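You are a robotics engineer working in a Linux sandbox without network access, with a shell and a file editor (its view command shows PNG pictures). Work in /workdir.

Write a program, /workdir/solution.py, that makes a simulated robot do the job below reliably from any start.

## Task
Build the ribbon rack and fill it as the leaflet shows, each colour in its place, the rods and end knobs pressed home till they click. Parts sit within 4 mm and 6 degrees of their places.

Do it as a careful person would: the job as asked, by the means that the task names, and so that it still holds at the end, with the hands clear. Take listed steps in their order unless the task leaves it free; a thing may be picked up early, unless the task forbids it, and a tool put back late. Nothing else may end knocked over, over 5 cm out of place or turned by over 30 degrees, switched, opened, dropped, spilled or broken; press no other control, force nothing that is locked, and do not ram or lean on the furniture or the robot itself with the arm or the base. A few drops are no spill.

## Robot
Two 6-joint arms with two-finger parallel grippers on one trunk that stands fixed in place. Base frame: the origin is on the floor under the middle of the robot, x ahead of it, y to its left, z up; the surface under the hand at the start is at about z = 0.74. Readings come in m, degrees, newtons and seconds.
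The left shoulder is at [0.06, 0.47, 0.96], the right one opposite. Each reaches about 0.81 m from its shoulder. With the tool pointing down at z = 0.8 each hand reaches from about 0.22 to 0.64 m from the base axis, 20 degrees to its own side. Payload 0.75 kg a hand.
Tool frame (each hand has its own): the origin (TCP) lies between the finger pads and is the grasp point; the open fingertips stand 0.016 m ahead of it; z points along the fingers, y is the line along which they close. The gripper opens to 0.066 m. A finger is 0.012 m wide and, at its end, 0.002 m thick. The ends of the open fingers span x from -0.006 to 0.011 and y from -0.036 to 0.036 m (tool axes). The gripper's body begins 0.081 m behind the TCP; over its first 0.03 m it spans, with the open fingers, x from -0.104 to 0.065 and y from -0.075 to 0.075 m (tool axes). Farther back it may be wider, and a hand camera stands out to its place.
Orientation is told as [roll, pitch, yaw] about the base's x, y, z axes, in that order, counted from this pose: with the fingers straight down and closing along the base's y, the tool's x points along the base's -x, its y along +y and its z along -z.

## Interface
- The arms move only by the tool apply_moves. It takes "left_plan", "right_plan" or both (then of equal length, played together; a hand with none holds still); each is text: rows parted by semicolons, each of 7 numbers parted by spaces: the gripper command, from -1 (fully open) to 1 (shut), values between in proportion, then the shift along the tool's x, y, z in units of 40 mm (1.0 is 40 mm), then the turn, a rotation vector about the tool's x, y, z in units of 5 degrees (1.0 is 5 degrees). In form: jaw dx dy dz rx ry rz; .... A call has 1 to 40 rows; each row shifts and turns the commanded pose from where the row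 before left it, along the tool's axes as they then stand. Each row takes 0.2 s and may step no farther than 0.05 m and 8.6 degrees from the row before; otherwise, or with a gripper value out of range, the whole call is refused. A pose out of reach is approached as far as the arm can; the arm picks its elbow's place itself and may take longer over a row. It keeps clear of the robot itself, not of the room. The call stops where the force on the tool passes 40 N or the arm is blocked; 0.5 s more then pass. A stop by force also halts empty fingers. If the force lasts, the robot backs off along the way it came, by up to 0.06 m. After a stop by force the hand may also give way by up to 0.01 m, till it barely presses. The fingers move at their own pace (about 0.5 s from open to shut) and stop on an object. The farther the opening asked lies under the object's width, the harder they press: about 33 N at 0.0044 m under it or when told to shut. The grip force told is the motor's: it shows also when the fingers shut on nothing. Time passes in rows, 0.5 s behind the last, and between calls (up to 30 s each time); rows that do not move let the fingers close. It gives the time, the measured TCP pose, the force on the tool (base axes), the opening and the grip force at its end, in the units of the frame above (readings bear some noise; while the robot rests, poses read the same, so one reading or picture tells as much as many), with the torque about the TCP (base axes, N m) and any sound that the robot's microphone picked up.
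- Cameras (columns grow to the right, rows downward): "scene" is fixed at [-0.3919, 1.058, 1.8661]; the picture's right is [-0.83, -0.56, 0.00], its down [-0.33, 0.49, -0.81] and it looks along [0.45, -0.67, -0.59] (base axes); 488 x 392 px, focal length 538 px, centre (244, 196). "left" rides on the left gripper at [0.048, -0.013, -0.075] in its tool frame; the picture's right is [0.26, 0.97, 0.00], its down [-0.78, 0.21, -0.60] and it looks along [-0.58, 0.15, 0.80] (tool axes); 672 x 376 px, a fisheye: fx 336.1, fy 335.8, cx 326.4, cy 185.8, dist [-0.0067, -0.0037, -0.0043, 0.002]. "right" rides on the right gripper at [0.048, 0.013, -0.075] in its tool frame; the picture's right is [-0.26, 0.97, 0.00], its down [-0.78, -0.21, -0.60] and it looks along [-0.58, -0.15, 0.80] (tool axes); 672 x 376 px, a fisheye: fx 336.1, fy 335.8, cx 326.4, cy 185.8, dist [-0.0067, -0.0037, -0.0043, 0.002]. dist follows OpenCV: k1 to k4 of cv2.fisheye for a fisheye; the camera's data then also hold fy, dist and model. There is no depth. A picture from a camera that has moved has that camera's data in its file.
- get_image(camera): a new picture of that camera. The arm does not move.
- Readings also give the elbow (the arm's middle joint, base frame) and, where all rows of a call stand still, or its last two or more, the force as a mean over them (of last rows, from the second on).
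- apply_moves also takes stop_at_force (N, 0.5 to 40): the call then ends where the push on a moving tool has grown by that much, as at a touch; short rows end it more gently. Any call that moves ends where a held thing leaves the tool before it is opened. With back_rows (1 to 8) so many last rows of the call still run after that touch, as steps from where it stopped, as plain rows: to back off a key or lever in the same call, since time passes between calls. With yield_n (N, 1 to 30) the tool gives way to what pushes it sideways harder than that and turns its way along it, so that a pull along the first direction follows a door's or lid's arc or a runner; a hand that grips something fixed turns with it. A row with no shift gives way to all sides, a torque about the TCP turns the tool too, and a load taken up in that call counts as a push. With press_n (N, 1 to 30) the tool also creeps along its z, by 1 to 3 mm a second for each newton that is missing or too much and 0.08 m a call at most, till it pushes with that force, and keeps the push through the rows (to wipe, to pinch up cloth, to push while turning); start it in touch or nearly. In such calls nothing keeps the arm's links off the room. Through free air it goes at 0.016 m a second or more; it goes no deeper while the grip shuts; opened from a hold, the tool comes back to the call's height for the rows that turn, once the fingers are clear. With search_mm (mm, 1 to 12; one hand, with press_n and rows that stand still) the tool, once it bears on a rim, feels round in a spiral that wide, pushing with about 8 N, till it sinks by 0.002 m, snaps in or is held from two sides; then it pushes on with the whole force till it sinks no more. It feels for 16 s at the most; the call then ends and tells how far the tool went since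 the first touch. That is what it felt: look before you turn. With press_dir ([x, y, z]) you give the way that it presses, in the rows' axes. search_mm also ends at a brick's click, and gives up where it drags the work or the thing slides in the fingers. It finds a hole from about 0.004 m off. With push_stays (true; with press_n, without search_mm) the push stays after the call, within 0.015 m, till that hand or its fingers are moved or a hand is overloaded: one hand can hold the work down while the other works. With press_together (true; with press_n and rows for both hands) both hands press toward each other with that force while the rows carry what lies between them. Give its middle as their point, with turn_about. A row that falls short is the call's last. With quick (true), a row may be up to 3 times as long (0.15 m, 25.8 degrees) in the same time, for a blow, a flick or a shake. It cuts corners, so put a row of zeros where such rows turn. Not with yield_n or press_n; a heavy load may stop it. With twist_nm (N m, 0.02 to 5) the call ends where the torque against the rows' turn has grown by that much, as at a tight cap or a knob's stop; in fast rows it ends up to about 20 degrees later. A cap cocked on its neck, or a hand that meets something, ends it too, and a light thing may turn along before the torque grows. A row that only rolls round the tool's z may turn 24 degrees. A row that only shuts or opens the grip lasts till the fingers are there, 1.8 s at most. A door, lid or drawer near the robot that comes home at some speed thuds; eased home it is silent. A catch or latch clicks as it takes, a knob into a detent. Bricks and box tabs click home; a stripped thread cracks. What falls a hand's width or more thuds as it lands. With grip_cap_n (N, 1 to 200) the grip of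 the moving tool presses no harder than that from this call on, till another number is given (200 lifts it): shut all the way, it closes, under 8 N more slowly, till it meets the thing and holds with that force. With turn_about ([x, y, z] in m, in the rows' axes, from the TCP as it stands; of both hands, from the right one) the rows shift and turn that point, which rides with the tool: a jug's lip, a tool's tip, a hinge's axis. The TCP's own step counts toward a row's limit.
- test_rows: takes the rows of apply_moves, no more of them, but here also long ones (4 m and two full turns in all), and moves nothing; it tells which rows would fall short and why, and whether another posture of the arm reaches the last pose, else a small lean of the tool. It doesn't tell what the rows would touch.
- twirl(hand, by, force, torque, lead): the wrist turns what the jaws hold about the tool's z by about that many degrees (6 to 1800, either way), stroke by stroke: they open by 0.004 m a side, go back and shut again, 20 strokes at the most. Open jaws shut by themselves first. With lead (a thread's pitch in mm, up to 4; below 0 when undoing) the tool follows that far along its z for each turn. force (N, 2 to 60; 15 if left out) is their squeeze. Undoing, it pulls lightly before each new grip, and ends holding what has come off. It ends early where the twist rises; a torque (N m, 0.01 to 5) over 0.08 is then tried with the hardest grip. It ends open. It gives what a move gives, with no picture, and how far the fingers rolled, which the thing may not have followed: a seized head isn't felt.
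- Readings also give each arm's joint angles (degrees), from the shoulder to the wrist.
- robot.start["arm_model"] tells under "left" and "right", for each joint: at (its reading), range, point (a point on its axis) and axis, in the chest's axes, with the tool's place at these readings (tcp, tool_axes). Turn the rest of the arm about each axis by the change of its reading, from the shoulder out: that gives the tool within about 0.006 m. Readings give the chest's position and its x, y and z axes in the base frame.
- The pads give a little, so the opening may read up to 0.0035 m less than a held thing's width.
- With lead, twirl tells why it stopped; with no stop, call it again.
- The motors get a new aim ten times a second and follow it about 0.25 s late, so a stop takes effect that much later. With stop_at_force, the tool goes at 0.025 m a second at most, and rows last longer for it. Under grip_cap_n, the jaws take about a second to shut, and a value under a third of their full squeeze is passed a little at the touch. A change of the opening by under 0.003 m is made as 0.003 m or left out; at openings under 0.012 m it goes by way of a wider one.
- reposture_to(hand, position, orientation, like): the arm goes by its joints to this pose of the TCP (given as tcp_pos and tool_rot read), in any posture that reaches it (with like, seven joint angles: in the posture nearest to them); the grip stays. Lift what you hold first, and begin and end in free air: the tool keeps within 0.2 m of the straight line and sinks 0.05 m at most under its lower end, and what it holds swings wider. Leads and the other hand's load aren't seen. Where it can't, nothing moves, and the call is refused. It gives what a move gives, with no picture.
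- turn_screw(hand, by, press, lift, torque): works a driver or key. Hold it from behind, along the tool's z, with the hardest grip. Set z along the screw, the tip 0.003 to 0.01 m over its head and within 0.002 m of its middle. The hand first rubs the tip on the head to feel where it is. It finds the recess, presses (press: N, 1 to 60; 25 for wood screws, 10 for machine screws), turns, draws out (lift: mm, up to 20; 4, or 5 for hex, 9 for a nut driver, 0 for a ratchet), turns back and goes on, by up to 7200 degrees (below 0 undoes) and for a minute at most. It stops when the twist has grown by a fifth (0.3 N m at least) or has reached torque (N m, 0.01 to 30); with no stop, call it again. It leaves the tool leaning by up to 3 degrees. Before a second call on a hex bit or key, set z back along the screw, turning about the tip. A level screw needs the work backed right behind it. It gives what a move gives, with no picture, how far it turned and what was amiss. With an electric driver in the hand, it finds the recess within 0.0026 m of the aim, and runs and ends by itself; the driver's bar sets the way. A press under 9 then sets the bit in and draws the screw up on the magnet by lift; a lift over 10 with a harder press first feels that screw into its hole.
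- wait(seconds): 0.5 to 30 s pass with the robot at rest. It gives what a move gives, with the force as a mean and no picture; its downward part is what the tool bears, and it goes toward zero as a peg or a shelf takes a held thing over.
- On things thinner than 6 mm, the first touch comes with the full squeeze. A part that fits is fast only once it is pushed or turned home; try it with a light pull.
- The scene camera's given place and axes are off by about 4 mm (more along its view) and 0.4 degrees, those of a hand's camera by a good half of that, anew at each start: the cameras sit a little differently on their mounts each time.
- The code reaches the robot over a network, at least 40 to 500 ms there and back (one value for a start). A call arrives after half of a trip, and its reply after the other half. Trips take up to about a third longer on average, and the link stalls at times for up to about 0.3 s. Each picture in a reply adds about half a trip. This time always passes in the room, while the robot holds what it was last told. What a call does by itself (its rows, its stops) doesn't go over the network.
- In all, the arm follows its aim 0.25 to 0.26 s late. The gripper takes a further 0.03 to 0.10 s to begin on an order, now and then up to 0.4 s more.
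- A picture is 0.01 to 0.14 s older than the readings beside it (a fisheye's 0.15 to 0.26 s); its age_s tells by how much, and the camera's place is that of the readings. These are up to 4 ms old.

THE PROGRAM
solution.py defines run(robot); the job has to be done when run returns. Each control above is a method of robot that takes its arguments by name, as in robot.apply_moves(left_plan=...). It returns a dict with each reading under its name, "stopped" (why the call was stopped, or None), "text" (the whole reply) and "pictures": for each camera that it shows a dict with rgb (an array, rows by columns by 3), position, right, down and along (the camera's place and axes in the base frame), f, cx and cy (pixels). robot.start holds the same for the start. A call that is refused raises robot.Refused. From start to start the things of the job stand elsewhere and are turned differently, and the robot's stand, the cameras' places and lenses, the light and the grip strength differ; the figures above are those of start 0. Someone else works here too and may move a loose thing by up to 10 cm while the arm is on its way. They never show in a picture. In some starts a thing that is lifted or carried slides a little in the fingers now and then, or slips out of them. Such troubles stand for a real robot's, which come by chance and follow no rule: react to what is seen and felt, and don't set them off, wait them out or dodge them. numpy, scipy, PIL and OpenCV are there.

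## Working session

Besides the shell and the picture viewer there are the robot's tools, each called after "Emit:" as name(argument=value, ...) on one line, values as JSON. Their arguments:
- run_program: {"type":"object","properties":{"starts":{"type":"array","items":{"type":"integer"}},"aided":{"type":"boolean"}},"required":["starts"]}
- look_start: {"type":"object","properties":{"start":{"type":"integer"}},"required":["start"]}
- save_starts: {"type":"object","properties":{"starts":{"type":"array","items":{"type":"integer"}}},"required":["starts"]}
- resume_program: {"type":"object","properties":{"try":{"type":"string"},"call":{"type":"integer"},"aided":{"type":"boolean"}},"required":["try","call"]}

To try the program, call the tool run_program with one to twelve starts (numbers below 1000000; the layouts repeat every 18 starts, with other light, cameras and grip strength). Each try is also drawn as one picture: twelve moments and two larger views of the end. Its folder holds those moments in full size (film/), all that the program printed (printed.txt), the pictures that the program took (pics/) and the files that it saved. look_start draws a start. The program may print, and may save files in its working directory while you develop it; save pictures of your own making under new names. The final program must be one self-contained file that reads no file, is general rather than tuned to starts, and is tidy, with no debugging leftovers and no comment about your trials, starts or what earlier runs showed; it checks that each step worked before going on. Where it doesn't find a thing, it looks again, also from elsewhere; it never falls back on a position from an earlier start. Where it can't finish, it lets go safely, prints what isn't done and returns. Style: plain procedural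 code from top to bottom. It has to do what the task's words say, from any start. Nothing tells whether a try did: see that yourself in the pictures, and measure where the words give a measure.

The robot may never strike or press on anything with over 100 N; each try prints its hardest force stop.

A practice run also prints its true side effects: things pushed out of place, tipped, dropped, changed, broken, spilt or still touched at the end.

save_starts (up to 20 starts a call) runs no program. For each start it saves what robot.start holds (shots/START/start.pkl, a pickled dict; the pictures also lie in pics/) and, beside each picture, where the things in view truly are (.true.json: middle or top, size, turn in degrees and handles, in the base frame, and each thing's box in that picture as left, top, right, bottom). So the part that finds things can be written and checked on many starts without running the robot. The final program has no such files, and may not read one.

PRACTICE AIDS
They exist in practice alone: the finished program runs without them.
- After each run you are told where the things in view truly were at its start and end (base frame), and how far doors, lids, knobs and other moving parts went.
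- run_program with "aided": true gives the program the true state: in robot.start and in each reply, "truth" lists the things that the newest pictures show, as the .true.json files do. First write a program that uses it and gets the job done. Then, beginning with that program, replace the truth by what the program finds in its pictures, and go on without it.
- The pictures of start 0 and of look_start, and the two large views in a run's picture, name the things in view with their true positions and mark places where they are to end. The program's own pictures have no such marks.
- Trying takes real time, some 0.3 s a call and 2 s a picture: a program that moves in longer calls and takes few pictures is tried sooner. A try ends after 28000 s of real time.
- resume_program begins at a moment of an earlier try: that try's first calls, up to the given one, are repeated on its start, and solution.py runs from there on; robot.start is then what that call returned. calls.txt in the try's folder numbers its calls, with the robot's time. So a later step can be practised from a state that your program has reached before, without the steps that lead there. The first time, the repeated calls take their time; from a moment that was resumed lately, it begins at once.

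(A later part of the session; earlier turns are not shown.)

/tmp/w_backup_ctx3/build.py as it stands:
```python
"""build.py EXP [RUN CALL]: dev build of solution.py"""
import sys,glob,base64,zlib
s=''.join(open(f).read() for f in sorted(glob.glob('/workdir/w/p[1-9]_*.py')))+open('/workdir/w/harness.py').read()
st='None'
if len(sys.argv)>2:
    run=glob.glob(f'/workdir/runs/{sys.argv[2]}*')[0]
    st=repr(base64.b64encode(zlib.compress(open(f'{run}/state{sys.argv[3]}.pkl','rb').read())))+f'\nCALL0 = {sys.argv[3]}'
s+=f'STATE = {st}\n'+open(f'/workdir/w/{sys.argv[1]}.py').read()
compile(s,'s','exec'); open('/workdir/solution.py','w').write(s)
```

```bash
cd /workdir/w; cat p4_find.py
```

```text
# ---------------------------------------------------------------- finding things

def footprints(group, T, eye, height, size, cell):
    """For each colour of some shapes that lie at T: where the eye sees it, cast on a level plane."""
    labels = np.zeros((size, size), np.uint8)
    colours = sorted({form["colour"] for form, _ in group})
    for form, place in group:
        for solid in form["solids"]:
            rays = apply(T @ place, solid["corners"]) - eye
            cast = eye[:2] + rays[:, :2] * (height - eye[2]) / np.minimum(rays[:, 2:], -0.02)
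            corners = cv2.convexHull(((cast - T[:2, 3]) / cell + size // 2).astype(np.float32))
            cv2.fillConvexPoly(labels, (corners * 16).astype(np.int32), colours.index(form["colour"]) + 1, shift=4)
    return {colour: (labels == k + 1).astype(np.float32) for k, colour in enumerate(colours)}


def scan(view, group, rest, centre, reach, yaws, cell, known=()):
    """Slides and turns a group of shapes over the picture, as it lies level in a resting pose. Gives the
    best pose for each turn with its score (1 at the most), the best first. known: things that cover their places."""
    eye = where(view["hand"] + " eye")[:3, 3]
    radius = max(np.linalg.norm(apply(place, solid["corners"]), axis=1).max()
                 for form, place in group for solid in form["solids"])
    half = int((radius * 1.3 + 0.012) / cell)
    steps = np.arange(-int(reach / cell) - half, int(reach / cell) + half + 1) * cell
    grid = np.stack(np.broadcast_arrays(centre[0] + steps, centre[1] + steps[:, None], rest[2, 3]), -1)
    pixels, shown = plane_pixels(view, grid)
    shown &= sample(paint(view, known, 2), pixels) < 0.5
    tints = tint(sample(view["image"], pixels)) - view["white"]
    matches = {colour: ((2 * likeness(tints, colour) - 1) * shown).astype(np.float32)
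                for colour in {form["colour"] for form, _ in group}}
    band = np.ones((2 * int(np.clip(radius / 12 / cell, 2, 3)) + 1,) * 2)
    results = []
    for yaw in yaws:
        T = pose(turn(Z, yaw), [centre[0], centre[1], 0]) @ rest
        scores = 0
        for colour, inside in footprints(group, T, eye, rest[2, 3], 2 * half + 1, cell).items():
            rim, around = inside - cv2.erode(inside, band), cv2.dilate(inside, band) - inside
            template = sum(share * mask / (mask.sum() + 1) for share, mask in ((0.3, inside), (0.3, rim), (-0.4, around)))
            scores = scores + cv2.matchTemplate(matches[colour], template, cv2.TM_CCORR) / len(matches)
        _, score, _, (column, row) = cv2.minMaxLoc(scores)
        results.append((score, moved(T, [steps[column + half], steps[row + half], 0])))
    return sorted(results, key=lambda result: -result[0])


def seen(marks, name, share=0.6, count=12, kinds=(OUTLINE, HOLLOW, FAINT)):
    points, found = support(marks.get(name, NO_MARKS), kinds)
    return points >= count and found >= share


def save_filter():
    return snapshot(), world["cov"].copy(), {n: (t["parent"], t["lost"]) for n, t in things.items()}


def restore_filter(saved):
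    world["cov"] = saved[1].copy()
    for name, (parent, missing) in saved[2].items():
        things[name].update(parent=parent, lost=missing)
    correct(saved[0], np.zeros(len(saved[1])))


def find_eye(view):
    """Finds how a camera sits on its hand by the fingers' outlines. Gives the share of them that was found."""
    hand, fits = view["hand"], []
    eye, fingers = hand + " eye", [f"{hand} finger {side}" for side in (-1, 1)]
    for step in np.ndindex(3, 3, 3):
        put(eye, hand, moved(MOUNT[hand], (np.array(step) - 1) * 3 * MM), spread(1.5, 0.2))
        share = support(np.vstack(list(settle(view, fingers)[1].values())))[1]
        fits.append((share - apart(MOUNT[hand], things[eye]["pose"])[0] * 4, things[eye]["pose"]))
    share, T = max(fits, key=lambda option: option[0])
    put(eye, hand, pose(MOUNT[hand][:3, :3], T[:3, 3]), spread(0.8, 0.25))
    fit(view, fingers)
    view["fingers"] = paint(view, fingers, 5)
    return share


def freedom(name):
    """The frame, given in a thing's own, in whose xy plane it may slide: that of the pads, of its rod, the level
    or, for a hand, that of the other hand's picture."""
    if name in HANDS:
        return pose(on(name, OTHER[name] + " eye")[:3, :3])
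    if things[name]["parent"] in HANDS:
        return inverse(things[name]["pose"]) @ pose(turn(X, 90), [0.0025, 0, 0.008])
    return pose(on(things[name]["parent"] if things[name]["parent"] in RODS else None, name)[:3, :3].T)


def unsettle(name, mm, degrees):
    """Allows for a thing having slid."""
    A, tilt = adjoint(freedom(name)), degrees / 4 * (things[name]["parent"] in HANDS)
    loosen(name, A @ spread([mm, mm, mm * (name in HANDS)], [tilt, tilt, degrees]) @ A.T)


def joined(marks):
    """The marks of several pictures, by thing."""
    return {name: np.vstack([one.get(name, NO_MARKS) for one in marks]) for name in things if any(name in one for one in marks)}


def fit_all(views, sought):
    """Fits some pictures, each with the hand where it was then. Gives their marks."""
    for view in views:
        now = arms[view["hand"]]["read"]
        note_pose(view["hand"], view["read"])
        fit(view, sought)
        note_pose(view["hand"], now)
    return joined([view["marks"] for view in views])


def second_guess(views, name, before, sought, steps):
    """Tries whether a thing fits the pictures better some steps off (along, across and round), starting from
    the filter as it was before them. Gives the filter from which the better fit starts."""
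    first, first_marks = save_filter(), [view["marks"] for view in views]
    shown = [[other for other in marks if riding(other, name)] for marks in first_marks]
    mm = 8 if name in HANDS else 6 if things[name]["parent"] in HANDS else 12
    degrees = 2 if name in HANDS else 4 if name in HOLDERS else 12
    best = -np.inf, None
    for x, y, z in steps:
        restore_filter(before)
        F, marks = freedom(name), []
        things[name]["pose"] = things[name]["pose"] @ F @ shift(x * mm, y * mm, 0) @ pose(turn(Z, z * degrees)) @ inverse(F)
        unsettle(name, mm * 0.6, degrees * 0.6)
        for view, names in zip(views, shown):
            if names:
                world["cov"], found = settle(view, names)
                marks.append(found)
        score, share = agreement(joined(marks), name)
        if score > best[0]:
            best = score, things[name]["pose"]
        if share > 0.87 and score > 30:
            break
    restore_filter(before)
    things[name]["pose"] = best[1]
    unsettle(name, mm * 0.6, degrees * 0.6)
    guess = save_filter()
    old, new = joined(first_marks), fit_all(views, sought)
    if agreement(new, name)[0] > max(0, agreement(old, name)[0]) * 1.1 + 8 and evidence(new, name) > evidence(old, name):
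        return guess
    restore_filter(first)
    for view, marks in zip(views, first_marks):
        view["marks"] = marks
    return before


def follow(views, names):
    """Corrects the filter by some pictures, minding that these things may have slid. Gives the marks."""
    sought = list(dict.fromkeys(root(name) for name in names if not lost(name)))
    before = save_filter()
    marks = fit_all(views, sought)
    near = [(x, y, 0) for x in (0, -1, 1) for y in (0, -1, 1)] + [(0, 0, -1), (0, 0, 1)]
    far = [(x, y, z) for z in sorted(range(-8, 9), key=abs) for x, y in ((0, 0), (2, 0), (-2, 0), (0, 2), (0, -2))]
    outward = [(0, -y, 0) for y in (0.5, 1, 1.5, 2)]
    guesses = [(name, 0.85, outward) for name in names if name in SPOOLS and things[name]["parent"] in RODS]
    for name in sought:
        up = (where(name) @ freedom(name))[2, :2]
        sinking = [(*(-up * k), 0) for k in range(3, 8)] * (name == "upright")
        guesses += [(name, 0.8, near)] + [(name, 0.65, sinking + far)] * (things[name]["parent"] in HANDS)
    for name, share, steps in guesses:
        if agreement(marks, name)[1] < share:
            before = second_guess(views, name, before, sought, steps)
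            marks = joined([view["marks"] for view in views])
    return marks


HOLDERS = ("mat", "tray", "base")
SPOOL_HOMES = [(x, y, 34) for x in (-98, 0, 98) for y in (84, 28, -28, -84)]
RODS, KNOBS, SPOOLS = ([f"{kind} {k + 1}" for k in range(n)] for kind, n in (("rod", 3), ("knob", 3), ("spool", 12)))
LEAFLET = [("red", "orange", "yellow", "green", "blue"), ("purple", "pink", "purple", "pink"), ("teal", "black", "teal")]
SPOOL_COLOURS = [colour for row in LEAFLET for colour in row]


def add_parts():
    """Enters all things, as not yet found, with the parts in their holders."""
    for name, form in (("mat", mat_shape()), ("tray", tray_shape()), ("base", base_shape()), ("bar", bar_shape()),
                       ("stand", stand_shape())):
        put(name, None, np.eye(4), spread(0, 0), form)
        things[name]["lost"] = True
    put("slab", None, np.eye(4), spread(0, 0), slab_shape())
    put("upright", "mat", shift(-0.3, -0.6, 7 + TENON), spread([0.5, 0.3, 0.1], [0.3, 0.1, 0.2]), upright_shape())
    for name, home, end in zip(RODS, ROD_HOMES, ROD_ENDS):
        put(name, "mat", shift(*home), spread([0.3, 0.7, 0.2], [0.2, 0, 0.3]), rod_shape(end))
    for name, home in zip(KNOBS, KNOB_HOMES):
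        put(name, "mat", shift(*home), spread([0.3, 0.7, 0.2], [0.3, 0, 0.5]), knob_shape())
    for name, home in zip(SPOOLS, SPOOL_HOMES):
        put(name, "tray", shift(*home), spread([0.3, 0.7, 0.2], [0.3, 0, 0.3]), spool_shape("ribbon"))


def read_colours(view):
    """Adds what the picture shows of each spool's colour to its votes."""
    camera = where(view["hand"] + " eye")
    for name in SPOOLS:
        T = where(name)
        up = unit((inverse(T) @ camera)[:3, 3] * [1, 0, 1])
        rim = np.array([turn(Y, a) @ up * SPOOL_RADIUS * MM + Y * y * MM for a in range(-40, 41, 10) for y in (-3, 0, 3)])
        pixels, shown = plane_pixels(view, apply(T, rim))
        tints = tint(sample(view["image"], pixels[shown])) - view["white"]
        votes = np.array([likeness(tints, colour).sum() for colour in SPOOL_COLOURS])
        things[name]["votes"] = things[name].get("votes", 0) + votes
    rows, columns = linear_sum_assignment([-np.sqrt(things[name]["votes"]) for name in SPOOLS])
    for row, column in zip(rows, columns):
        things[SPOOLS[row]]["shape"]["colour"] = SPOOL_COLOURS[column]
        things[SPOOLS[row]]["sure"] = things[SPOOLS[row]]["votes"][column] > max(8, 0.8 * things[SPOOLS[row]]["votes"].max())


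def sunk(name):
    """Whether a part would lie inside something other than the mat or the tray."""
    if name in HOLDERS:
        return False
    around = obstacles(name, ["mat", "tray", "stand"] + family("left") + family("right"))
    return clearance(apply(where(name), skin(things[name]["shape"])), around, 0, 0) < -4 * MM


def try_poses(views, name, candidates, cov):
    """Fits a thing to some pictures from each of some poses in the room, and keeps the fit for which most
    speaks, of two much alike the earlier. A thing that is about where it was known to be corrects the
    arm's errors too. Gives the marks."""
    eye, saved, best = views[0]["hand"] + " eye", save_filter(), None
    for T in candidates:
        off = to_twist(inverse(where(name)) @ T)
        if lost(name) or off @ np.linalg.solve(doubt(name, eye) + cov(T) + spread(3, 2), off) > 16:
            put(name, None, T, cov(T))
        else:
            measure(name, eye, inverse(where(eye)) @ T, cov(T) + spread(3, 2))
        score = evidence(fit_all(views, [name]), name) - 1000 * sunk(name)
        if best is None or score > best[0] + 2 * len(views):
            best = score, [view["marks"] for view in views], save_filter()
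        restore_filter(saved)
    restore_filter(best[2])
    for view, marks in zip(views, best[1]):
        view["marks"] = marks
    return joined(best[1])


def level(mm, degrees, up=0.1, tilt=0.05):
    """The covariance of a thing that lies on something level, as a function of its pose."""
    return lambda T: spread([mm, mm, up], [tilt, tilt, degrees], T[:3, :3].T)


def find_holder(view, name, centre, yaws):
    """Looks for the mat, the tray or the base, with the parts that are on it."""
    parts = sorted(family(name)[1:], key=lambda part: on(name, part)[2, 3])
    group = [(things[one]["shape"], on(name, one)) for one in [name] + parts]
    rest = pose(None, [0, 0, TABLE + BASE_SIZE[2] * MM * (name == "base")])
    T = scan(view, group, rest, centre, 0.2, yaws, 5 * MM)[0][1]
    T = scan(view, group, rest, T[:2, 3], 0.05, heading(T) + np.arange(-6, 7, 2), 3 * MM)[0][1]
    bare, saved = name == "base" and not parts, save_filter()
    marks = try_poses([view], name, [T @ pose(turn(Z, yaw)) for yaw in ((0, 90, 180, 270) if bare else (0,))], level(8, 3))
    shown = [part for part in parts if seen(marks, part, 0, 8)]
    if (seen(marks, name, 0.7, 50) and 2 * sum(seen(marks, part, 0.6, 8) for part in shown) >= len(shown)
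            and (not bare or seen(marks, name, 0.6, 30, [HOLLOW]))):
        return True
    restore_filter(saved)
    return False


def rests(name):
    """The ways a part can lie on something level: its pose over that, and through how many degrees it may be turned."""
    if name == "bar":
        lying = [(shift(0, 0, 7.5) @ pose(turn(Y, a)), turns) for a, turns in ((90, 360), (112, 360), (180, 180))]
        return [(shift(0, 0, BAR_FOOT), 180)] + lying
    if name == "upright":
        return [(shift(0, 0, TENON), 360)] + [(shift(0, 0, UPRIGHT_HALF) @ pose(turn(X, a)), 360) for a in (90, -90)]
    if name in RODS:
        return [(shift(0, 0, 11.2) @ pose(turn(X, 3.5)), 360)]
    radius, half = (SPOOL_RADIUS, SPOOL_WIDTH / 2) if name in SPOOLS else (KNOB_RADIUS, KNOB_HALF)
    flat = [(shift(0, 0, half) @ pose(turn(X, a)), 1) for a in ((90,) if name in SPOOLS else (90, -90))]
    return flat + [(shift(0, 0, radius), 180)]


def ground(points):
    """The height of the table, or of the holder that lies on it, under the highest placed of some points."""
    height = TABLE
    for name in HOLDERS:
        plate = things[name]["shape"]["solids"][0]["corners"]
        local = apply(inverse(where(name)), points)
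        if not lost(name) and ((local > plate.min(0)) & (local < plate.max(0)))[:, :2].all(1).any():
            height = max(height, apply(where(name), plate)[:, 2].max())
    return height


def loose_poses(view, name, centre):
    """The poses at which a picture may show a part that lies about by itself."""
    form, eye = things[name]["shape"], where(view["hand"] + " eye")[:3, 3]
    alike = [other for other, thing in things.items() if thing["shape"] and thing["shape"]["colour"] == form["colour"]
             and not lost(other) and other not in (name, *HOLDERS)] + ["tray"] * (name == "bar")
    candidates = []
    for rest, turns in rests(name):
        found = scan(view, [(form, np.eye(4))], moved(rest, Z * (TABLE + 4 * MM)), centre, 0.18, range(0, turns, 10),
                     2 * MM, alike)
        kept = []
        for score, T in found:
            if len(kept) < 3 and score > 0.1 and all(apart(T, other)[0] > 0.012 or apart(T, other)[1] > 25 for other in kept):
                kept.append(T)
        for T in kept:
            rise = ground(T[None, :3, 3]) - TABLE - 4 * MM
            candidates.append(moved(T, (eye - T[:3, 3]) * rise / (eye[2] - T[2, 3])))
    return [T for T in candidates if T[0, 3] > world["middle"][0] - 0.195]      # short of the table's brown edge


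def find_loose(views, name, centre):
    """Looks in the first of some pictures for a part that lies about by itself, and judges by all of them."""
    saved, last = save_filter(), where(name)
    candidates = [last] * (not lost(name) and root(name) == name) + loose_poses(views[0], name, centre)
    if name in KNOBS:
        candidates = [T @ pose(turn(X, 180 * (T[:3, 1] @ last[:3, 1] < 0))) for T in candidates]
    if candidates:
        things[name].update(parent=None, pose=last, lost=True)
        marks = try_poses(views, name, candidates, level(4, 6, 3, 6))
        if seen(marks, name, 0.7, 14) and seen(views[0]["marks"], name, 0.6, 10) and not sunk(name):
            return True
    restore_filter(saved)
    return False


def tell_ends(view, name):
    """Turns a knob's pose end for end if the face in view lacks the hole that it should have, or the other way round."""
    hand, thing = view["hand"], things[name]
    T = on(hand + " eye", name)
    eye = inverse(T)[:3, 3]
    spokes = apply(T, np.array([Y * np.sign(eye[1]) * KNOB_HALF + turn(Y, angle) @ X * radius for angle in range(0, 360, 30)
                                for radius in (1, 2, 3, 3.6, 4.2, 4.8, 7, 8.5)]) * MM)
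    pixels = project(view["lens"], spokes)
    others = [other for other in things if things[other]["shape"] and not lost(other) and other not in (name, hand)]
    if (abs(unit(eye)[1]) < 0.36 or np.linalg.norm(eye) > 0.28 or not in_frame(view, pixels).all()
            or hidden(hand, spokes, others).any()):
        return
    light = sample(view["image"], pixels).mean(1).reshape(12, -1) + 5
    if (np.median(light[:, :-2].min(1) / light[:, -2:].mean(1)) < 0.7) != (eye[1] > 0):
        thing["pose"] = thing["pose"] @ pose(turn(X, 180))
        signs = np.array([1, -1, -1, 1, -1, -1])
        world["cov"][thing["at"], :] *= signs[:, None]
        world["cov"][:, thing["at"]] *= signs
```

```bash
cd /workdir/w; cat p6_plan.py; grep -n "^def " p3_filter.py; cat t68.py; cat build.py
```

```text
# ---------------------------------------------------------------- free space

def depths(solid, points):
    """About how far points, in a solid's frame, lie outside it."""
    if "planes" in solid:
        return (points @ solid["planes"].T - solid["offsets"]).max(1)
    along = (points - solid["start"]) @ solid["axis"]
    across = np.linalg.norm(points - solid["start"] - np.outer(along, solid["axis"]), axis=1)
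    return np.maximum(across - solid["radius"], np.maximum(-along, along - solid["length"]))


def skin(form):
    """Points spread over a shape's surface."""
    if "skin" not in form:
        found = []
        for solid in form["solids"]:
            cell, corners = np.clip(solid["reach"] / 6, 4 * MM, 14 * MM), solid["corners"]
            parts = np.linspace(0, 1, int(2 * solid["reach"] / cell) + 2)[:, None, None, None]
            points = np.vstack([corners, (corners[:, None] * parts + corners * (1 - parts)).reshape(-1, 3)])
            points = points[depths(solid, points) > -MM]
            found.append(points[np.unique((points / cell).round(), axis=0, return_index=True)[1]])
        form["skin"] = np.vstack(found)
    return form["skin"]


def solids_of(parts):
    """The solids of some shapes at their poses, each with the room's pose in its frame; their middles and reaches."""
    found = [(solid, inverse(T), apply(T, solid["centre"])) for form, T in parts for solid in form["solids"]]
    return found, np.array([middle for _, _, middle in found]), np.array([solid["reach"] for solid, _, _ in found])


def obstacles(hand, but=()):
    """The solids that a hand has to keep clear of."""
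    return solids_of([(thing["shape"], where(name)) for name, thing in things.items()
                      if thing["shape"] and not lost(name) and not riding(name, hand) and name not in but])


def hand_points(hand, opening, loaded=False):
    """Points of a hand and, if loaded, of what it holds, in the tool's frame."""
    points = [skin(things[hand]["shape"])]
    points += [skin(things[f"{hand} finger {side}"]["shape"]) + Y * side * opening / 2 for side in (-1, 1)]
    points += [apply(thing["pose"], skin(thing["shape"])) for name, thing in things.items()
               if loaded and thing["parent"] == hand and not name.startswith(hand)]
    return np.vstack(points)


def clearance(points, around, enough=0.03, floor=TABLE):
    """How far points of the room stay from the table and from some obstacles, up to enough."""
    solids, middles, reaches = around
    least = min(enough, points[:, 2].min() - floor)
    outside = np.maximum(np.maximum(points.min(0) - middles, middles - points.max(0)), 0)
    for k in np.flatnonzero(np.linalg.norm(outside, axis=1) < reaches + enough):
        least = min(least, depths(solids[k][0], apply(solids[k][1], points)).min())
    return least


def arm_gap(hand, T, other_tool):
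    """The distance between the middle lines of the two forearms and wrists, with the tools at these poses."""
    lines, parts = [], np.linspace(0, 1, 8)[:, None]
    for one, P in ((hand, T), (OTHER[hand], other_tool)):
        elbow, wrist = links(one, joints_for(one, P))[1][2:4]
        lines.append(np.vstack([wrist + (end - wrist) * parts for end in (elbow, apply(P, -0.08 * Z))]))
    return np.linalg.norm(lines[0][:, None] - lines[1], axis=2).min()


def raised(hand, T, height):
    """A pose lifted to a height, and drawn toward the shoulder where the arm needs that."""
    T = moved(T, Z * max(0, height - T[2, 3]))
    inward = unit((shoulder(hand) - T[:3, 3]) * [1, 1, 0])
    return next((P for P in (moved(T, inward * k * 0.01) for k in range(20)) if ease(hand, P) > 2), T)


def route(hand, T, opening):
    """The lowest path to a pose that keeps well clear of everything."""
    here, around = where(hand), obstacles(hand)
    points, best = hand_points(hand, opening, True), None
    away = []
    if not held_by(hand) and clearance(apply(here, points), around) < 6 * MM:
        away = [P for P in line(here, here @ shift(0, 0, -35), 18) if ease(hand, P) > -4]
        here = away[-1] if away else here
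    wanted = min([0.02] + [clearance(apply(P, points), around) - 2 * MM for P in (here, T)])
    gap = min([0.165] + [arm_gap(hand, P, where(OTHER[hand])) - 5 * MM for P in (here, T)])
    for height in (0, 0.86, 0.91, 0.96, 1.01, 1.06)[3 * any(map(lost, HOLDERS)):]:
        over = [raised(hand, P, height) if P[2, 3] < height else P for P in (here, T)]
        path = sweep(hand, *over)
        path = line(here, over[0], 35) * (over[0] is not here) + path + line(over[1], T, 35) * (over[1] is not T)
        checks = [blend(A, B, part) for A, B in zip([here] + path, path) for part in (0.5, 1)]
        spare = min(clearance(apply(P, points), around) - min(0.02, wanted + 0.15 * min(apart(P, here)[0], apart(P, T)[0]))
                    for P in checks)
        spare = min([spare] + [(arm_gap(hand, P, where(OTHER[hand])) - gap) / 2 for P in path])
        if best is None or spare > best[0]:
            best = spare, path
        if spare >= 0:
            break
    return away + best[1]


def travel(goals, openings=None):
    """Takes hands to their goals through free space."""
    openings = openings or {}
    drive({hand: route(hand, T, max(arms[hand]["gap"], openings.get(hand, 0))) for hand, T in goals.items()}, openings)
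    for hand, T in goals.items():
        if apart(where(hand), T)[0] > 0.03:
            raise Trouble(f"the {hand} hand has not got where it should")


def make_room(hand):
    """Takes a hand up to its own side."""
    T = tool_pose([0.3, -0.36 * SIDE[hand], 1.03], 20 * SIDE[hand], 10)
    if apart(where(hand), T)[0] > 0.03:
        travel({hand: T})


def clear_way(hand, T):
    """Takes the other hand away if it is near the way to a pose."""
    if min(arm_gap(hand, P, where(OTHER[hand])) for P in sweep(hand, where(hand), T)[1:] + [T]) < 0.2:
        make_room(OTHER[hand])


def gaze(target, distance, azimuth, slant):
    """The tool's pose at which its camera has a target in the clear part of its picture."""
    R = tool_pose(target, azimuth, slant - 27)
    return R @ pose(None, -turn(Y, -27) @ Z * distance) @ shift(-48, 0, 75)


def bearing(hand, point):
    """The direction in which a point lies from a hand's shoulder."""
    way = point - shoulder(hand)
    return np.arctan2(way[1], way[0]) / DEG


def hand_solids(hand, G, opening):
    """A hand's solids as obstacles, with its tool at G."""
    parts = [(things[hand]["shape"], G)]
    parts += [(things[f"{hand} finger {side}"]["shape"], G @ pose(None, Y * side * opening / 2)) for side in (-1, 1)]
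    return solids_of(parts)


def in_the_way(eye, target, around):
    """Whether an obstacle stands between an eye and a point, some way short of that point."""
    ray, length = unit(target - eye)[None], np.linalg.norm(target - eye) - 0.035
    return any(crosses(solid, apply(T, eye), ray @ T[:3, :3].T, np.array([length]))[0] for solid, T, _ in around[0])


def plan_gaze(hand, target, distance, azimuth, slant, other_tools=()):
    """A pose with a clear view of a target, near to the wanted one. other_tools: where the other hand will be."""
    other = OTHER[hand]
    groups = [obstacles(hand, [name for name in things if other_tools and riding(name, other)])]
    groups += [hand_solids(other, T, OPEN) for T in other_tools]
    points, best = hand_points(hand, arms[hand]["gap"], True), (0, None)
    for cost, further, swung, tilted in sorted((further / 0.5 + abs(swung) / 200 + abs(tilted) / 120, further, swung, tilted)
                                               for further in (0, 0.05, 0.11) for swung in range(-90, 91, 15)
                                               for tilted in (-30, -15, 0, 12)):
        T = gaze(target, distance + further, azimuth + swung, slant + tilted)
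        worth = min(ease(hand, T) / 15, 1) * np.exp(-cost)
        if worth > best[0]:
            worth *= min([(clearance(apply(T, points), group, 0.05) - 0.02) / 0.03 for group in groups]
                         + [(arm_gap(hand, T, P) - 0.16) / 0.05 for P in other_tools])
        if worth > best[0]:
            worth *= 0.3 if any(in_the_way(apply(T, [0.048, 0, -0.075]), target, group) for group in groups) else 1
            best = max(best, (worth, T), key=lambda option: option[0])
    if best[1] is None:
        raise Trouble(f"the {hand} hand finds no place to look from")
    return best[1]
19:def spread(mm, degrees, axes=None):
25:def reserve(count):
31:def put(name, parent, T, cov, form=None):
41:def loosen(name, cov):
45:def relax(name, home, keep, cov):
54:def true_tool(hand, read):
68:def ease(hand, T):
76:def where(name):
82:def on(parent, name):
87:def riding(name, carrier):
91:def root(name):
97:def lost(name):
101:def family(carrier):
106:def dependence(name):
117:def relation(name, against):
122:def doubt(name, against):
127:def hand_over(name, parent):
136:def measure(name, against, T, cov):
144:def snapshot():
148:def correct(start, change):
158:def note_pose(hand, read):
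167:def read_pose(reply, hand):
172:def note_gap(hand, gap):
178:def start_filter(reply):
215:def project(lens, points):
223:def pixel_step(lens, points, directions):
228:def in_frame(view, pixels, border=3):
234:def sample(image, pixels):
241:def tint(rgb):
247:def likeness(tints, colour):
259:def crosses(solid, eye, rays, lengths):
277:def hidden(hand, points, names):
296:def facing_edges(form, eye):
326:def visible_edges(view, names):
359:def paint(view, names, grow):
375:def edge_candidates(view, edges, names, widths):
401:def edge_slopes(view, edges, relative):
411:def settle(view, names):
453:def support(marks, kinds=(OUTLINE, HOLLOW, FAINT)):
460:def agreement(marks, name):
466:def evidence(marks, name):
473:def pixel_doubts(view, names):
482:def fit(view, sought=()):
509:def plane_pixels(view, points):
516:def make_view(hand, picture):
from off import *
import re
for run in sorted(glob.glob('/workdir/runs/0*_start*')):
    f=run+'/log.txt'
    if not os.path.exists(f): continue
    t=open(f).read(); m=re.search(r'== surveyed call (\d+)',t)
    if not m or 'step' not in t or ' bar ' not in t: continue
    rn=os.path.basename(run)
    if int(rn[:3])<36: continue
    try: state(rn,int(m.group(1)))
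    except Exception as e: print(rn,'err'); continue
    B=where('bar'); M=on('mat','bar'); edge=world['middle'][0]-0.2
    d=(apply(B,np.array([[0,-.06,0],[0,.06,0]]))[:,0]-edge)*1e3
    home=np.linalg.norm(M[:3,3]*1e3-BAR_HOME)
    s=f"{rn} up {B[2,2]:5.2f} z {B[2,3]*1e3:4.0f} home {home:4.0f} edge {d.mean():4.0f} yaw {heading(B):5.0f} inmat {M[0,3]*1e3:5.0f} {M[1,3]*1e3:5.0f}"
    if 'bar is not where' in t:
        after=t[t.index('bar is not where'):]; k=re.findall(r'see try bar \d+ \[([^\]]*)\] all \d+/(?:0\.[789]|1)',after)
        if k:
            v=np.array(k[min(1,len(k)-1)].split(),float); T=from_twist(v/np.r_[[1e3]*3,[1/DEG]*3]); s+=f"  -> up {T[2,2]:5.2f} moved {(T[:3,3]-B[:3,3])*1e3} "
        else: s+=' -> lost'
    print(s)
"""build.py EXP [RUN CALL ...]: dev build of solution.py"""
import sys,glob,base64,zlib,os,pickle
s=''.join(open(f).read() for f in sorted(glob.glob('/workdir/w/p[1-9]_*.py')))+open('/workdir/w/harness.py').read()
states={}
for rn,call in zip(sys.argv[2::2],sys.argv[3::2]):
    run=glob.glob(f'/workdir/runs/{rn}*')[0]; L={e['n']:e for e in pickle.load(open(run+'/log.pkl','rb'))}; n=int(call)
    b=open(f'{run}/state{call}.pkl','rb').read() if os.path.exists(f'{run}/state{call}.pkl') else zlib.decompress(L[n]['state'])
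    while 'reply' not in L[n]: n-=1
    states[L[n]['reply']['clock']]=int(call),base64.b64encode(zlib.compress(b))
s+=f'STATES = {states!r}\n'+open(f'/workdir/w/{sys.argv[1]}.py').read()
compile(s,'s','exec'); open('/workdir/solution.py','w').write(s)
```

```bash
cd /workdir/w; sed -n 1,160p p3_filter.py; sed -n 326,360p p3_filter.py; sed -n 440,510p p3_filter.py; python3 t68.py 2>/dev/null | tail -30
```

```text
# ---------------------------------------------------------------- the filter
# Each thing has a pose on its parent (None: the room) and six places in the covariance, for a small twist
# in its own frame. A hand's parent pose is what its readings and its arm's errors give.

ARM_SPREAD = np.r_[np.full(6, 2 * DEG), np.full(4, 0.7 * DEG), np.full(3, 10 * MM), np.full(3, 4 * MM),
                   np.full(3, 0.7 * DEG)]       # joint offsets, sag of four joints, arm's place, tool's place
WOBBLE = np.r_[np.full(3, 0.7 * MM), np.full(3, 0.2 * DEG)]     # what these errors leave unexplained
READ_MOUNT = {"left": from_twist(np.array([0.0477, -0.0126, -0.0738, -0.5434, -0.419, 1.2644])),
              "right": from_twist(np.array([0.0477, 0.0128, -0.0753, -0.448, -0.583, 1.7593]))}
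MOUNT = {hand: pose(READ_MOUNT[hand][:3, :3], [0.048, 0.013 * SIDE[hand], -0.0757]) for hand in HANDS}

things = {}
arms = {}
world = {}


def spread(mm, degrees, axes=None):
    """A covariance from spreads along and about some axes."""
    A = adjoint(pose(axes))
    return A @ np.diag(np.r_[np.ones(3) * mm * MM, np.ones(3) * degrees * DEG] ** 2) @ A.T


def reserve(count):
    size = len(world["cov"])
    world["cov"] = np.pad(world["cov"], (0, count))
    return slice(size, size + count)


def put(name, parent, T, cov, form=None):
    """Sets a thing's pose anew, forgetting what was known of it."""
    if name not in things:
        things[name] = {"at": reserve(6), "shape": form}
    thing = things[name]
    thing.update(parent=parent, pose=T, lost=False)
    world["cov"][thing["at"], :] = world["cov"][:, thing["at"]] = 0
    world["cov"][thing["at"], thing["at"]] = cov


def loosen(name, cov):
    world["cov"][things[name]["at"], things[name]["at"]] += cov


def relax(name, home, keep, cov):
    """Lets a thing's pose fall back toward a home, about which it varies by cov; keep is the share that stays."""
    thing = things[name]
    thing["pose"] = home @ from_twist(to_twist(inverse(home) @ thing["pose"]) * keep)
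    world["cov"][thing["at"], :] *= keep
    world["cov"][:, thing["at"]] *= keep
    loosen(name, cov * (1 - keep ** 2))


def true_tool(hand, read):
    """Where the tool is at a reading, and how that depends on the arm's errors (a twist in the room)."""
    errors = arms[hand]["errors"]
    q = joints_for(hand, read)
    ideal, points, axes = links(hand, q)
    weight = np.einsum("ij,ij->i", np.cross(ideal[:3, 3] - ideal[:3, 2] * 0.1 - points, Z), axes)
    sag = np.zeros((6, 4))
    sag[1:5] = np.diag(weight[1:5] / [0.5, 0.3, 0.1, 0.1])
    bent, points, axes = links(hand, q + (errors[:6] + sag @ errors[6:10]) / DEG)
    T = moved(bent @ inverse(ideal) @ read, errors[10:13]) @ from_twist(errors[13:])
    joints = np.column_stack([np.cross(points + errors[10:13], axes), axes]).T
    return T, np.hstack([joints, joints @ sag, np.eye(6, 3), adjoint(T)])


def ease(hand, T):
    """How many degrees the nearest joint is from a limit or a singular posture when the tool is truly at T;
    below 0, it is out of reach."""
    errors = arms[hand]["errors"]
    q = joints_for(hand, moved(T @ from_twist(-errors[13:]), -errors[10:13])) - errors[:6] / DEG
    return min(68 - q[1], q[2] - 26, 150 - q[2], 120 - abs(q[3]), q[4] - 12, 118 - q[4], 168 - abs(q[5]))


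def where(name):
    if name is None:
        return np.eye(4)
    return (arms[name]["tool"] if name in HANDS else where(things[name]["parent"])) @ things[name]["pose"]


def on(parent, name):
    """A thing's pose in another thing's frame."""
    return inverse(where(parent)) @ where(name)


def riding(name, carrier):
    return name is not None and (name == carrier or riding(things[name]["parent"], carrier))


def root(name):
    """The thing, on the table or in a hand, on which a thing rides."""
    parent = things[name]["parent"]
    return name if parent is None or parent in HANDS else root(parent)


def lost(name):
    return things[root(name)]["lost"]


def family(carrier):
    """A thing and all that rides on it."""
    return [name for name in things if riding(name, carrier)]


def dependence(name):
    """How a thing's pose, as a twist in the room, depends on the filter's state."""
    A = np.zeros((6, len(world["cov"])))
    while name is not None:
        A[:, things[name]["at"]] = adjoint(where(name))
        if name in HANDS:
            A[:, arms[name]["at"]] = arms[name]["slopes"]
        name = things[name]["parent"]
    return A


def relation(name, against):
    """How a thing's pose relative to another thing, as a twist in its own frame, depends on the state."""
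    return adjoint(inverse(where(name))) @ (dependence(name) - dependence(against))


def doubt(name, against):
    A = relation(name, against)
    return A @ world["cov"] @ A.T


def hand_over(name, parent):
    """Lets a thing ride on another parent from now on."""
    thing, A, cov = things[name], relation(name, parent), world["cov"]
    rows = A @ cov
    rows[:, thing["at"]] = rows @ A.T
    cov[thing["at"], :], cov[:, thing["at"]] = rows, rows.T
    thing.update(pose=on(parent, name), parent=parent)


def measure(name, against, T, cov):
    """Corrects the filter by a thing's pose on another thing, known to within cov."""
    A = relation(name, against)
    gain = world["cov"] @ A.T @ np.linalg.inv(A @ world["cov"] @ A.T + cov)
    correct(snapshot(), gain @ to_twist(inverse(on(against, name)) @ T))
    world["cov"] = world["cov"] - gain @ (A @ world["cov"])


def snapshot():
    return {n: t["pose"] for n, t in things.items()}, {h: a["errors"] for h, a in arms.items()}


def correct(start, change):
    """Sets the state to a snapshot plus a change."""
    for name, T in start[0].items():
        step = change[things[name]["at"]]
        things[name]["pose"] = T @ from_twist(step) if step.any() else T
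    for hand, arm in arms.items():
        arm["errors"] = start[1][hand] + change[arm["at"]]
        arm["tool"], arm["slopes"] = true_tool(hand, arm["read"])


def note_pose(hand, read):
    """Takes a new reading of a tool's pose; the unexplained error is renewed as the arm moves."""
    arm = arms[hand]
def visible_edges(view, names):
    """The edge points of these things that the picture should show, some 4 pixels apart."""
    hand, lens = view["hand"], view["lens"]
    camera = inverse(where(hand + " eye"))
    found = []
    for number, name in enumerate(names):
        T = camera @ where(name)
        local, along, out, kind, spacing, rounding = facing_edges(things[name]["shape"], inverse(T)[:3, 3])
        points, out = apply(T, local), out @ T[:3, :3].T
        pixels, runs = project(lens, points), pixel_step(lens, points, along @ T[:3, :3].T)
        speed = np.linalg.norm(runs, axis=1) + 1e-9
        normals = runs[:, ::-1] * [-1, 1] / speed[:, None]
        normals *= np.sign((pixel_step(lens, points, out) * normals).sum(1))[:, None]
        keep = in_frame(view, pixels) & (points[:, 2] > 0) & (spacing * speed > 3)
        keep &= name.startswith(hand) | (sample(view["fingers"], pixels) < 0.5)
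        distances = np.linalg.norm(points, axis=1)
        corners = points * (1 - 4 * MM * (kind == HOLLOW) / distances)[:, None] + out * 0.42 * rounding[:, None]
        beyond = (corners + out * 0.008 * distances[:, None]) * 3
        found.append(np.column_stack([local, corners, beyond, pixels, normals, kind, np.full(len(kind), number)])[keep])
    found = np.vstack(found)
    solid = [name for name, thing in things.items() if thing["shape"] and not lost(name) and name != hand]
    fingers = [name for name in solid if name.startswith(hand)]
    colours = np.array([things[name]["shape"]["colour"] for name in names])[found[:, 14].astype(int)]
    for colour in ("walnut", "beech"):
        rows = np.flatnonzero((colours == colour) & (found[:, 13] == OUTLINE))
        alike = [name for name in solid if things[name]["shape"]["colour"] == colour]
        found[rows[hidden(hand, found[rows, 6:9], alike)], 13] = FAINT
    covered = hidden(hand, found[:, 3:6], set(solid) - set(fingers))
    found = found[~covered & ~(hidden(hand, found[:, 3:6], fingers) & (colours != "finger"))]
    return {"local": found[:, :3], "pixels": found[:, 9:11], "normals": found[:, 11:13], "kind": found[:, 13],
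            "thing": found[:, 14].astype(int)}


def paint(view, names, grow):
    """A mask of where these things lie in the picture, grown by some pixels."""
            mixing = np.linalg.inv(np.eye(6 * count) + H @ before)
            force = mixing @ (pull + H @ (A @ change + extra))
            change, extra = cov @ (A.T @ force), model_error @ force
            correct(start, change)
        if widths.max() <= 3:
            break
    after = cov - cov @ A.T @ (mixing @ H) @ A @ cov
    good = (abs(miss) < 1.2) & (score > 0.15)
    marks = np.column_stack([edges["pixels"], edges["kind"], good])
    counted = (edges["kind"] != HOLLOW) | ~np.isin(names, KNOBS)[thing]      # a knob's hole is judged apart
    return (after + after.T) / 2, {name: marks[counted & (thing == k)] for k, name in enumerate(names)}


def support(marks, kinds=(OUTLINE, HOLLOW, FAINT)):
    """How many edge points of these kinds should show, and which share of them was found."""
    marks = marks[np.isin(marks[:, 2], kinds)]
    count = np.where((marks[:, 2] == FAINT) & (marks[:, 3] == 0), 0.35, 1).sum()
    return count, marks[:, 3].sum() / max(1, count)


def agreement(marks, name):
    """For a thing and all that rides on it: edge points found less those missed, and the share found."""
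    points, share = support(np.vstack([NO_MARKS] + [rows for other, rows in marks.items() if riding(other, name)]))
    return points * (2 * share - 1), share if points >= 12 else 1


def evidence(marks, name):
    """What speaks for a guess at a thing's pose: its agreement, the creases found, and the edges of other things
    that it leaves in sight."""
    others = sum(max(0, agreement({other: rows}, other)[0]) for other, rows in marks.items() if not riding(other, name))
    return agreement(marks, name)[0] + others + sum(rows[rows[:, 2] == CREASE, 3].sum() for rows in marks.values())


def pixel_doubts(view, names):
    """For each thing of which the picture should show enough: by how many pixels its edges may be off."""
    eye, edges = view["hand"] + " eye", visible_edges(view, names)
    slopes = edge_slopes(view, edges, [on(eye, name) for name in names])[1]
    own = [slopes[edges["thing"] == k] for k in range(len(names))]
    return {name: np.sqrt(((rows @ doubt(name, eye)) * rows).sum(1).mean())
            for name, rows in zip(names, own) if len(rows) >= 6}


def fit(view, sought=()):
    """Corrects the filter by a picture, beginning with the sought things and those whose places in it are best
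    known, each with all that rides on it. Things whose edges aren't where they should be are left out."""
    hand, view["marks"] = view["hand"], {}
    unseen = (OTHER[hand], hand) if arms[hand]["gap"] < 8 * MM else OTHER[hand]
    left = [name for name, thing in things.items() if thing["shape"] and len(thing["shape"]["edges"])
            and not lost(name) and not name.startswith(unseen)]
    for first in (True, False):
        doubts = pixel_doubts(view, left) if left else {}
        least = min([value for name, value in doubts.items() if things[name]["parent"] != hand], default=0)
        limit = np.clip(1.25 * least, 5, 12) if first and not sought else 5
        roots = {root(name) for name, value in doubts.items() if value < limit}
        names = [name for name in doubts if root(name) in roots or any(riding(name, one) for one in sought)]
        left = [name for name in doubts if name not in names]
        start = snapshot()
        while names:
            cov, marks = settle(view, names)
            view["marks"].update(marks)
            poor = [name for name in names if support(marks[name])[1] < (0.5 if doubts[name] < 3 else 0.65)
                    or root(name) not in sought and agreement(marks, root(name))[1] < 0.6]
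            if not poor:
                world["cov"] = cov
                break
            correct(start, np.zeros(len(cov)))
            names = [name for name in names if name not in poor]


def plane_pixels(view, points):
    """Pixels of points of the room, and whether the picture shows them past the fingers."""
037_start329 up  1.00 z  777 home   90 edge   46 yaw   162 inmat  -155  -200
037_start332 up -0.28 z  758 home   50 edge   52 yaw   -13 inmat  -147   -94
041_start336 up  1.00 z  780 home    1 edge   87 yaw     1 inmat  -112  -121
041_start337 up  1.00 z  781 home    1 edge  102 yaw    -3 inmat  -112  -122
041_start338 up  1.00 z  777 home   65 edge   92 yaw   149 inmat  -124  -186  -> up -0.02 moved [ 22.21 -18.74 -24.92] 
041_start339 up  1.00 z  772 home   80 edge   80 yaw    51 inmat  -144  -194
041_start340 up  1.00 z  781 home    1 edge   93 yaw     3 inmat  -112  -122
041_start341 up  1.00 z  781 home    1 edge   85 yaw    -3 inmat  -112  -122
041_start342 up  1.00 z  779 home   26 edge   87 yaw   138 inmat  -116  -147
041_start343 up  1.00 z  781 home    1 edge   91 yaw    -5 inmat  -112  -122
041_start344 up -0.17 z  751 home   87 edge   50 yaw    -0 inmat  -165   -59
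041_start345 up  0.99 z  777 home   34 edge   87 yaw    35 inmat  -118   -88
041_start346 up  1.00 z  777 home   61 edge   51 yaw    16 inmat  -161  -158
041_start347 up  1.00 z  775 home   91 edge   39 yaw   162 inmat  -155  -201
052_start360 up  1.00 z  779 home   26 edge   86 yaw   138 inmat  -116  -147
052_start361 up  1.00 z  781 home    1 edge   91 yaw    -5 inmat  -112  -122
052_start362 up -0.27 z  750 home   87 edge   49 yaw    -3 inmat  -165   -59
052_start363 up  1.00 z  780 home   35 edge   88 yaw    35 inmat  -118   -87
052_start364 up  1.00 z  774 home   64 edge   54 yaw    16 inmat  -160  -163  -> up -0.06 moved [-31.82  -5.44 -25.96] 
052_start365 up  1.00 z  775 home   91 edge   38 yaw   162 inmat  -155  -201
052_start366 up  1.00 z  777 home  125 edge   65 yaw    10 inmat  -132     2  -> up -0.27 moved [  88.64 -570.05    1.76] 
052_start367 up  1.00 z  781 home    1 edge   91 yaw    -3 inmat  -112  -122
052_start368 up -0.32 z  759 home   50 edge   52 yaw   -17 inmat  -147   -94  -> up -0.05 moved [-6.93  2.75 -5.77] 
052_start369 up  1.00 z  773 home   74 edge   70 yaw    29 inmat  -128  -193
052_start370 up  1.00 z  780 home   68 edge   84 yaw    -5 inmat  -130   -56
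052_start371 up  1.00 z  777 home   61 edge   63 yaw    50 inmat  -131  -180
```

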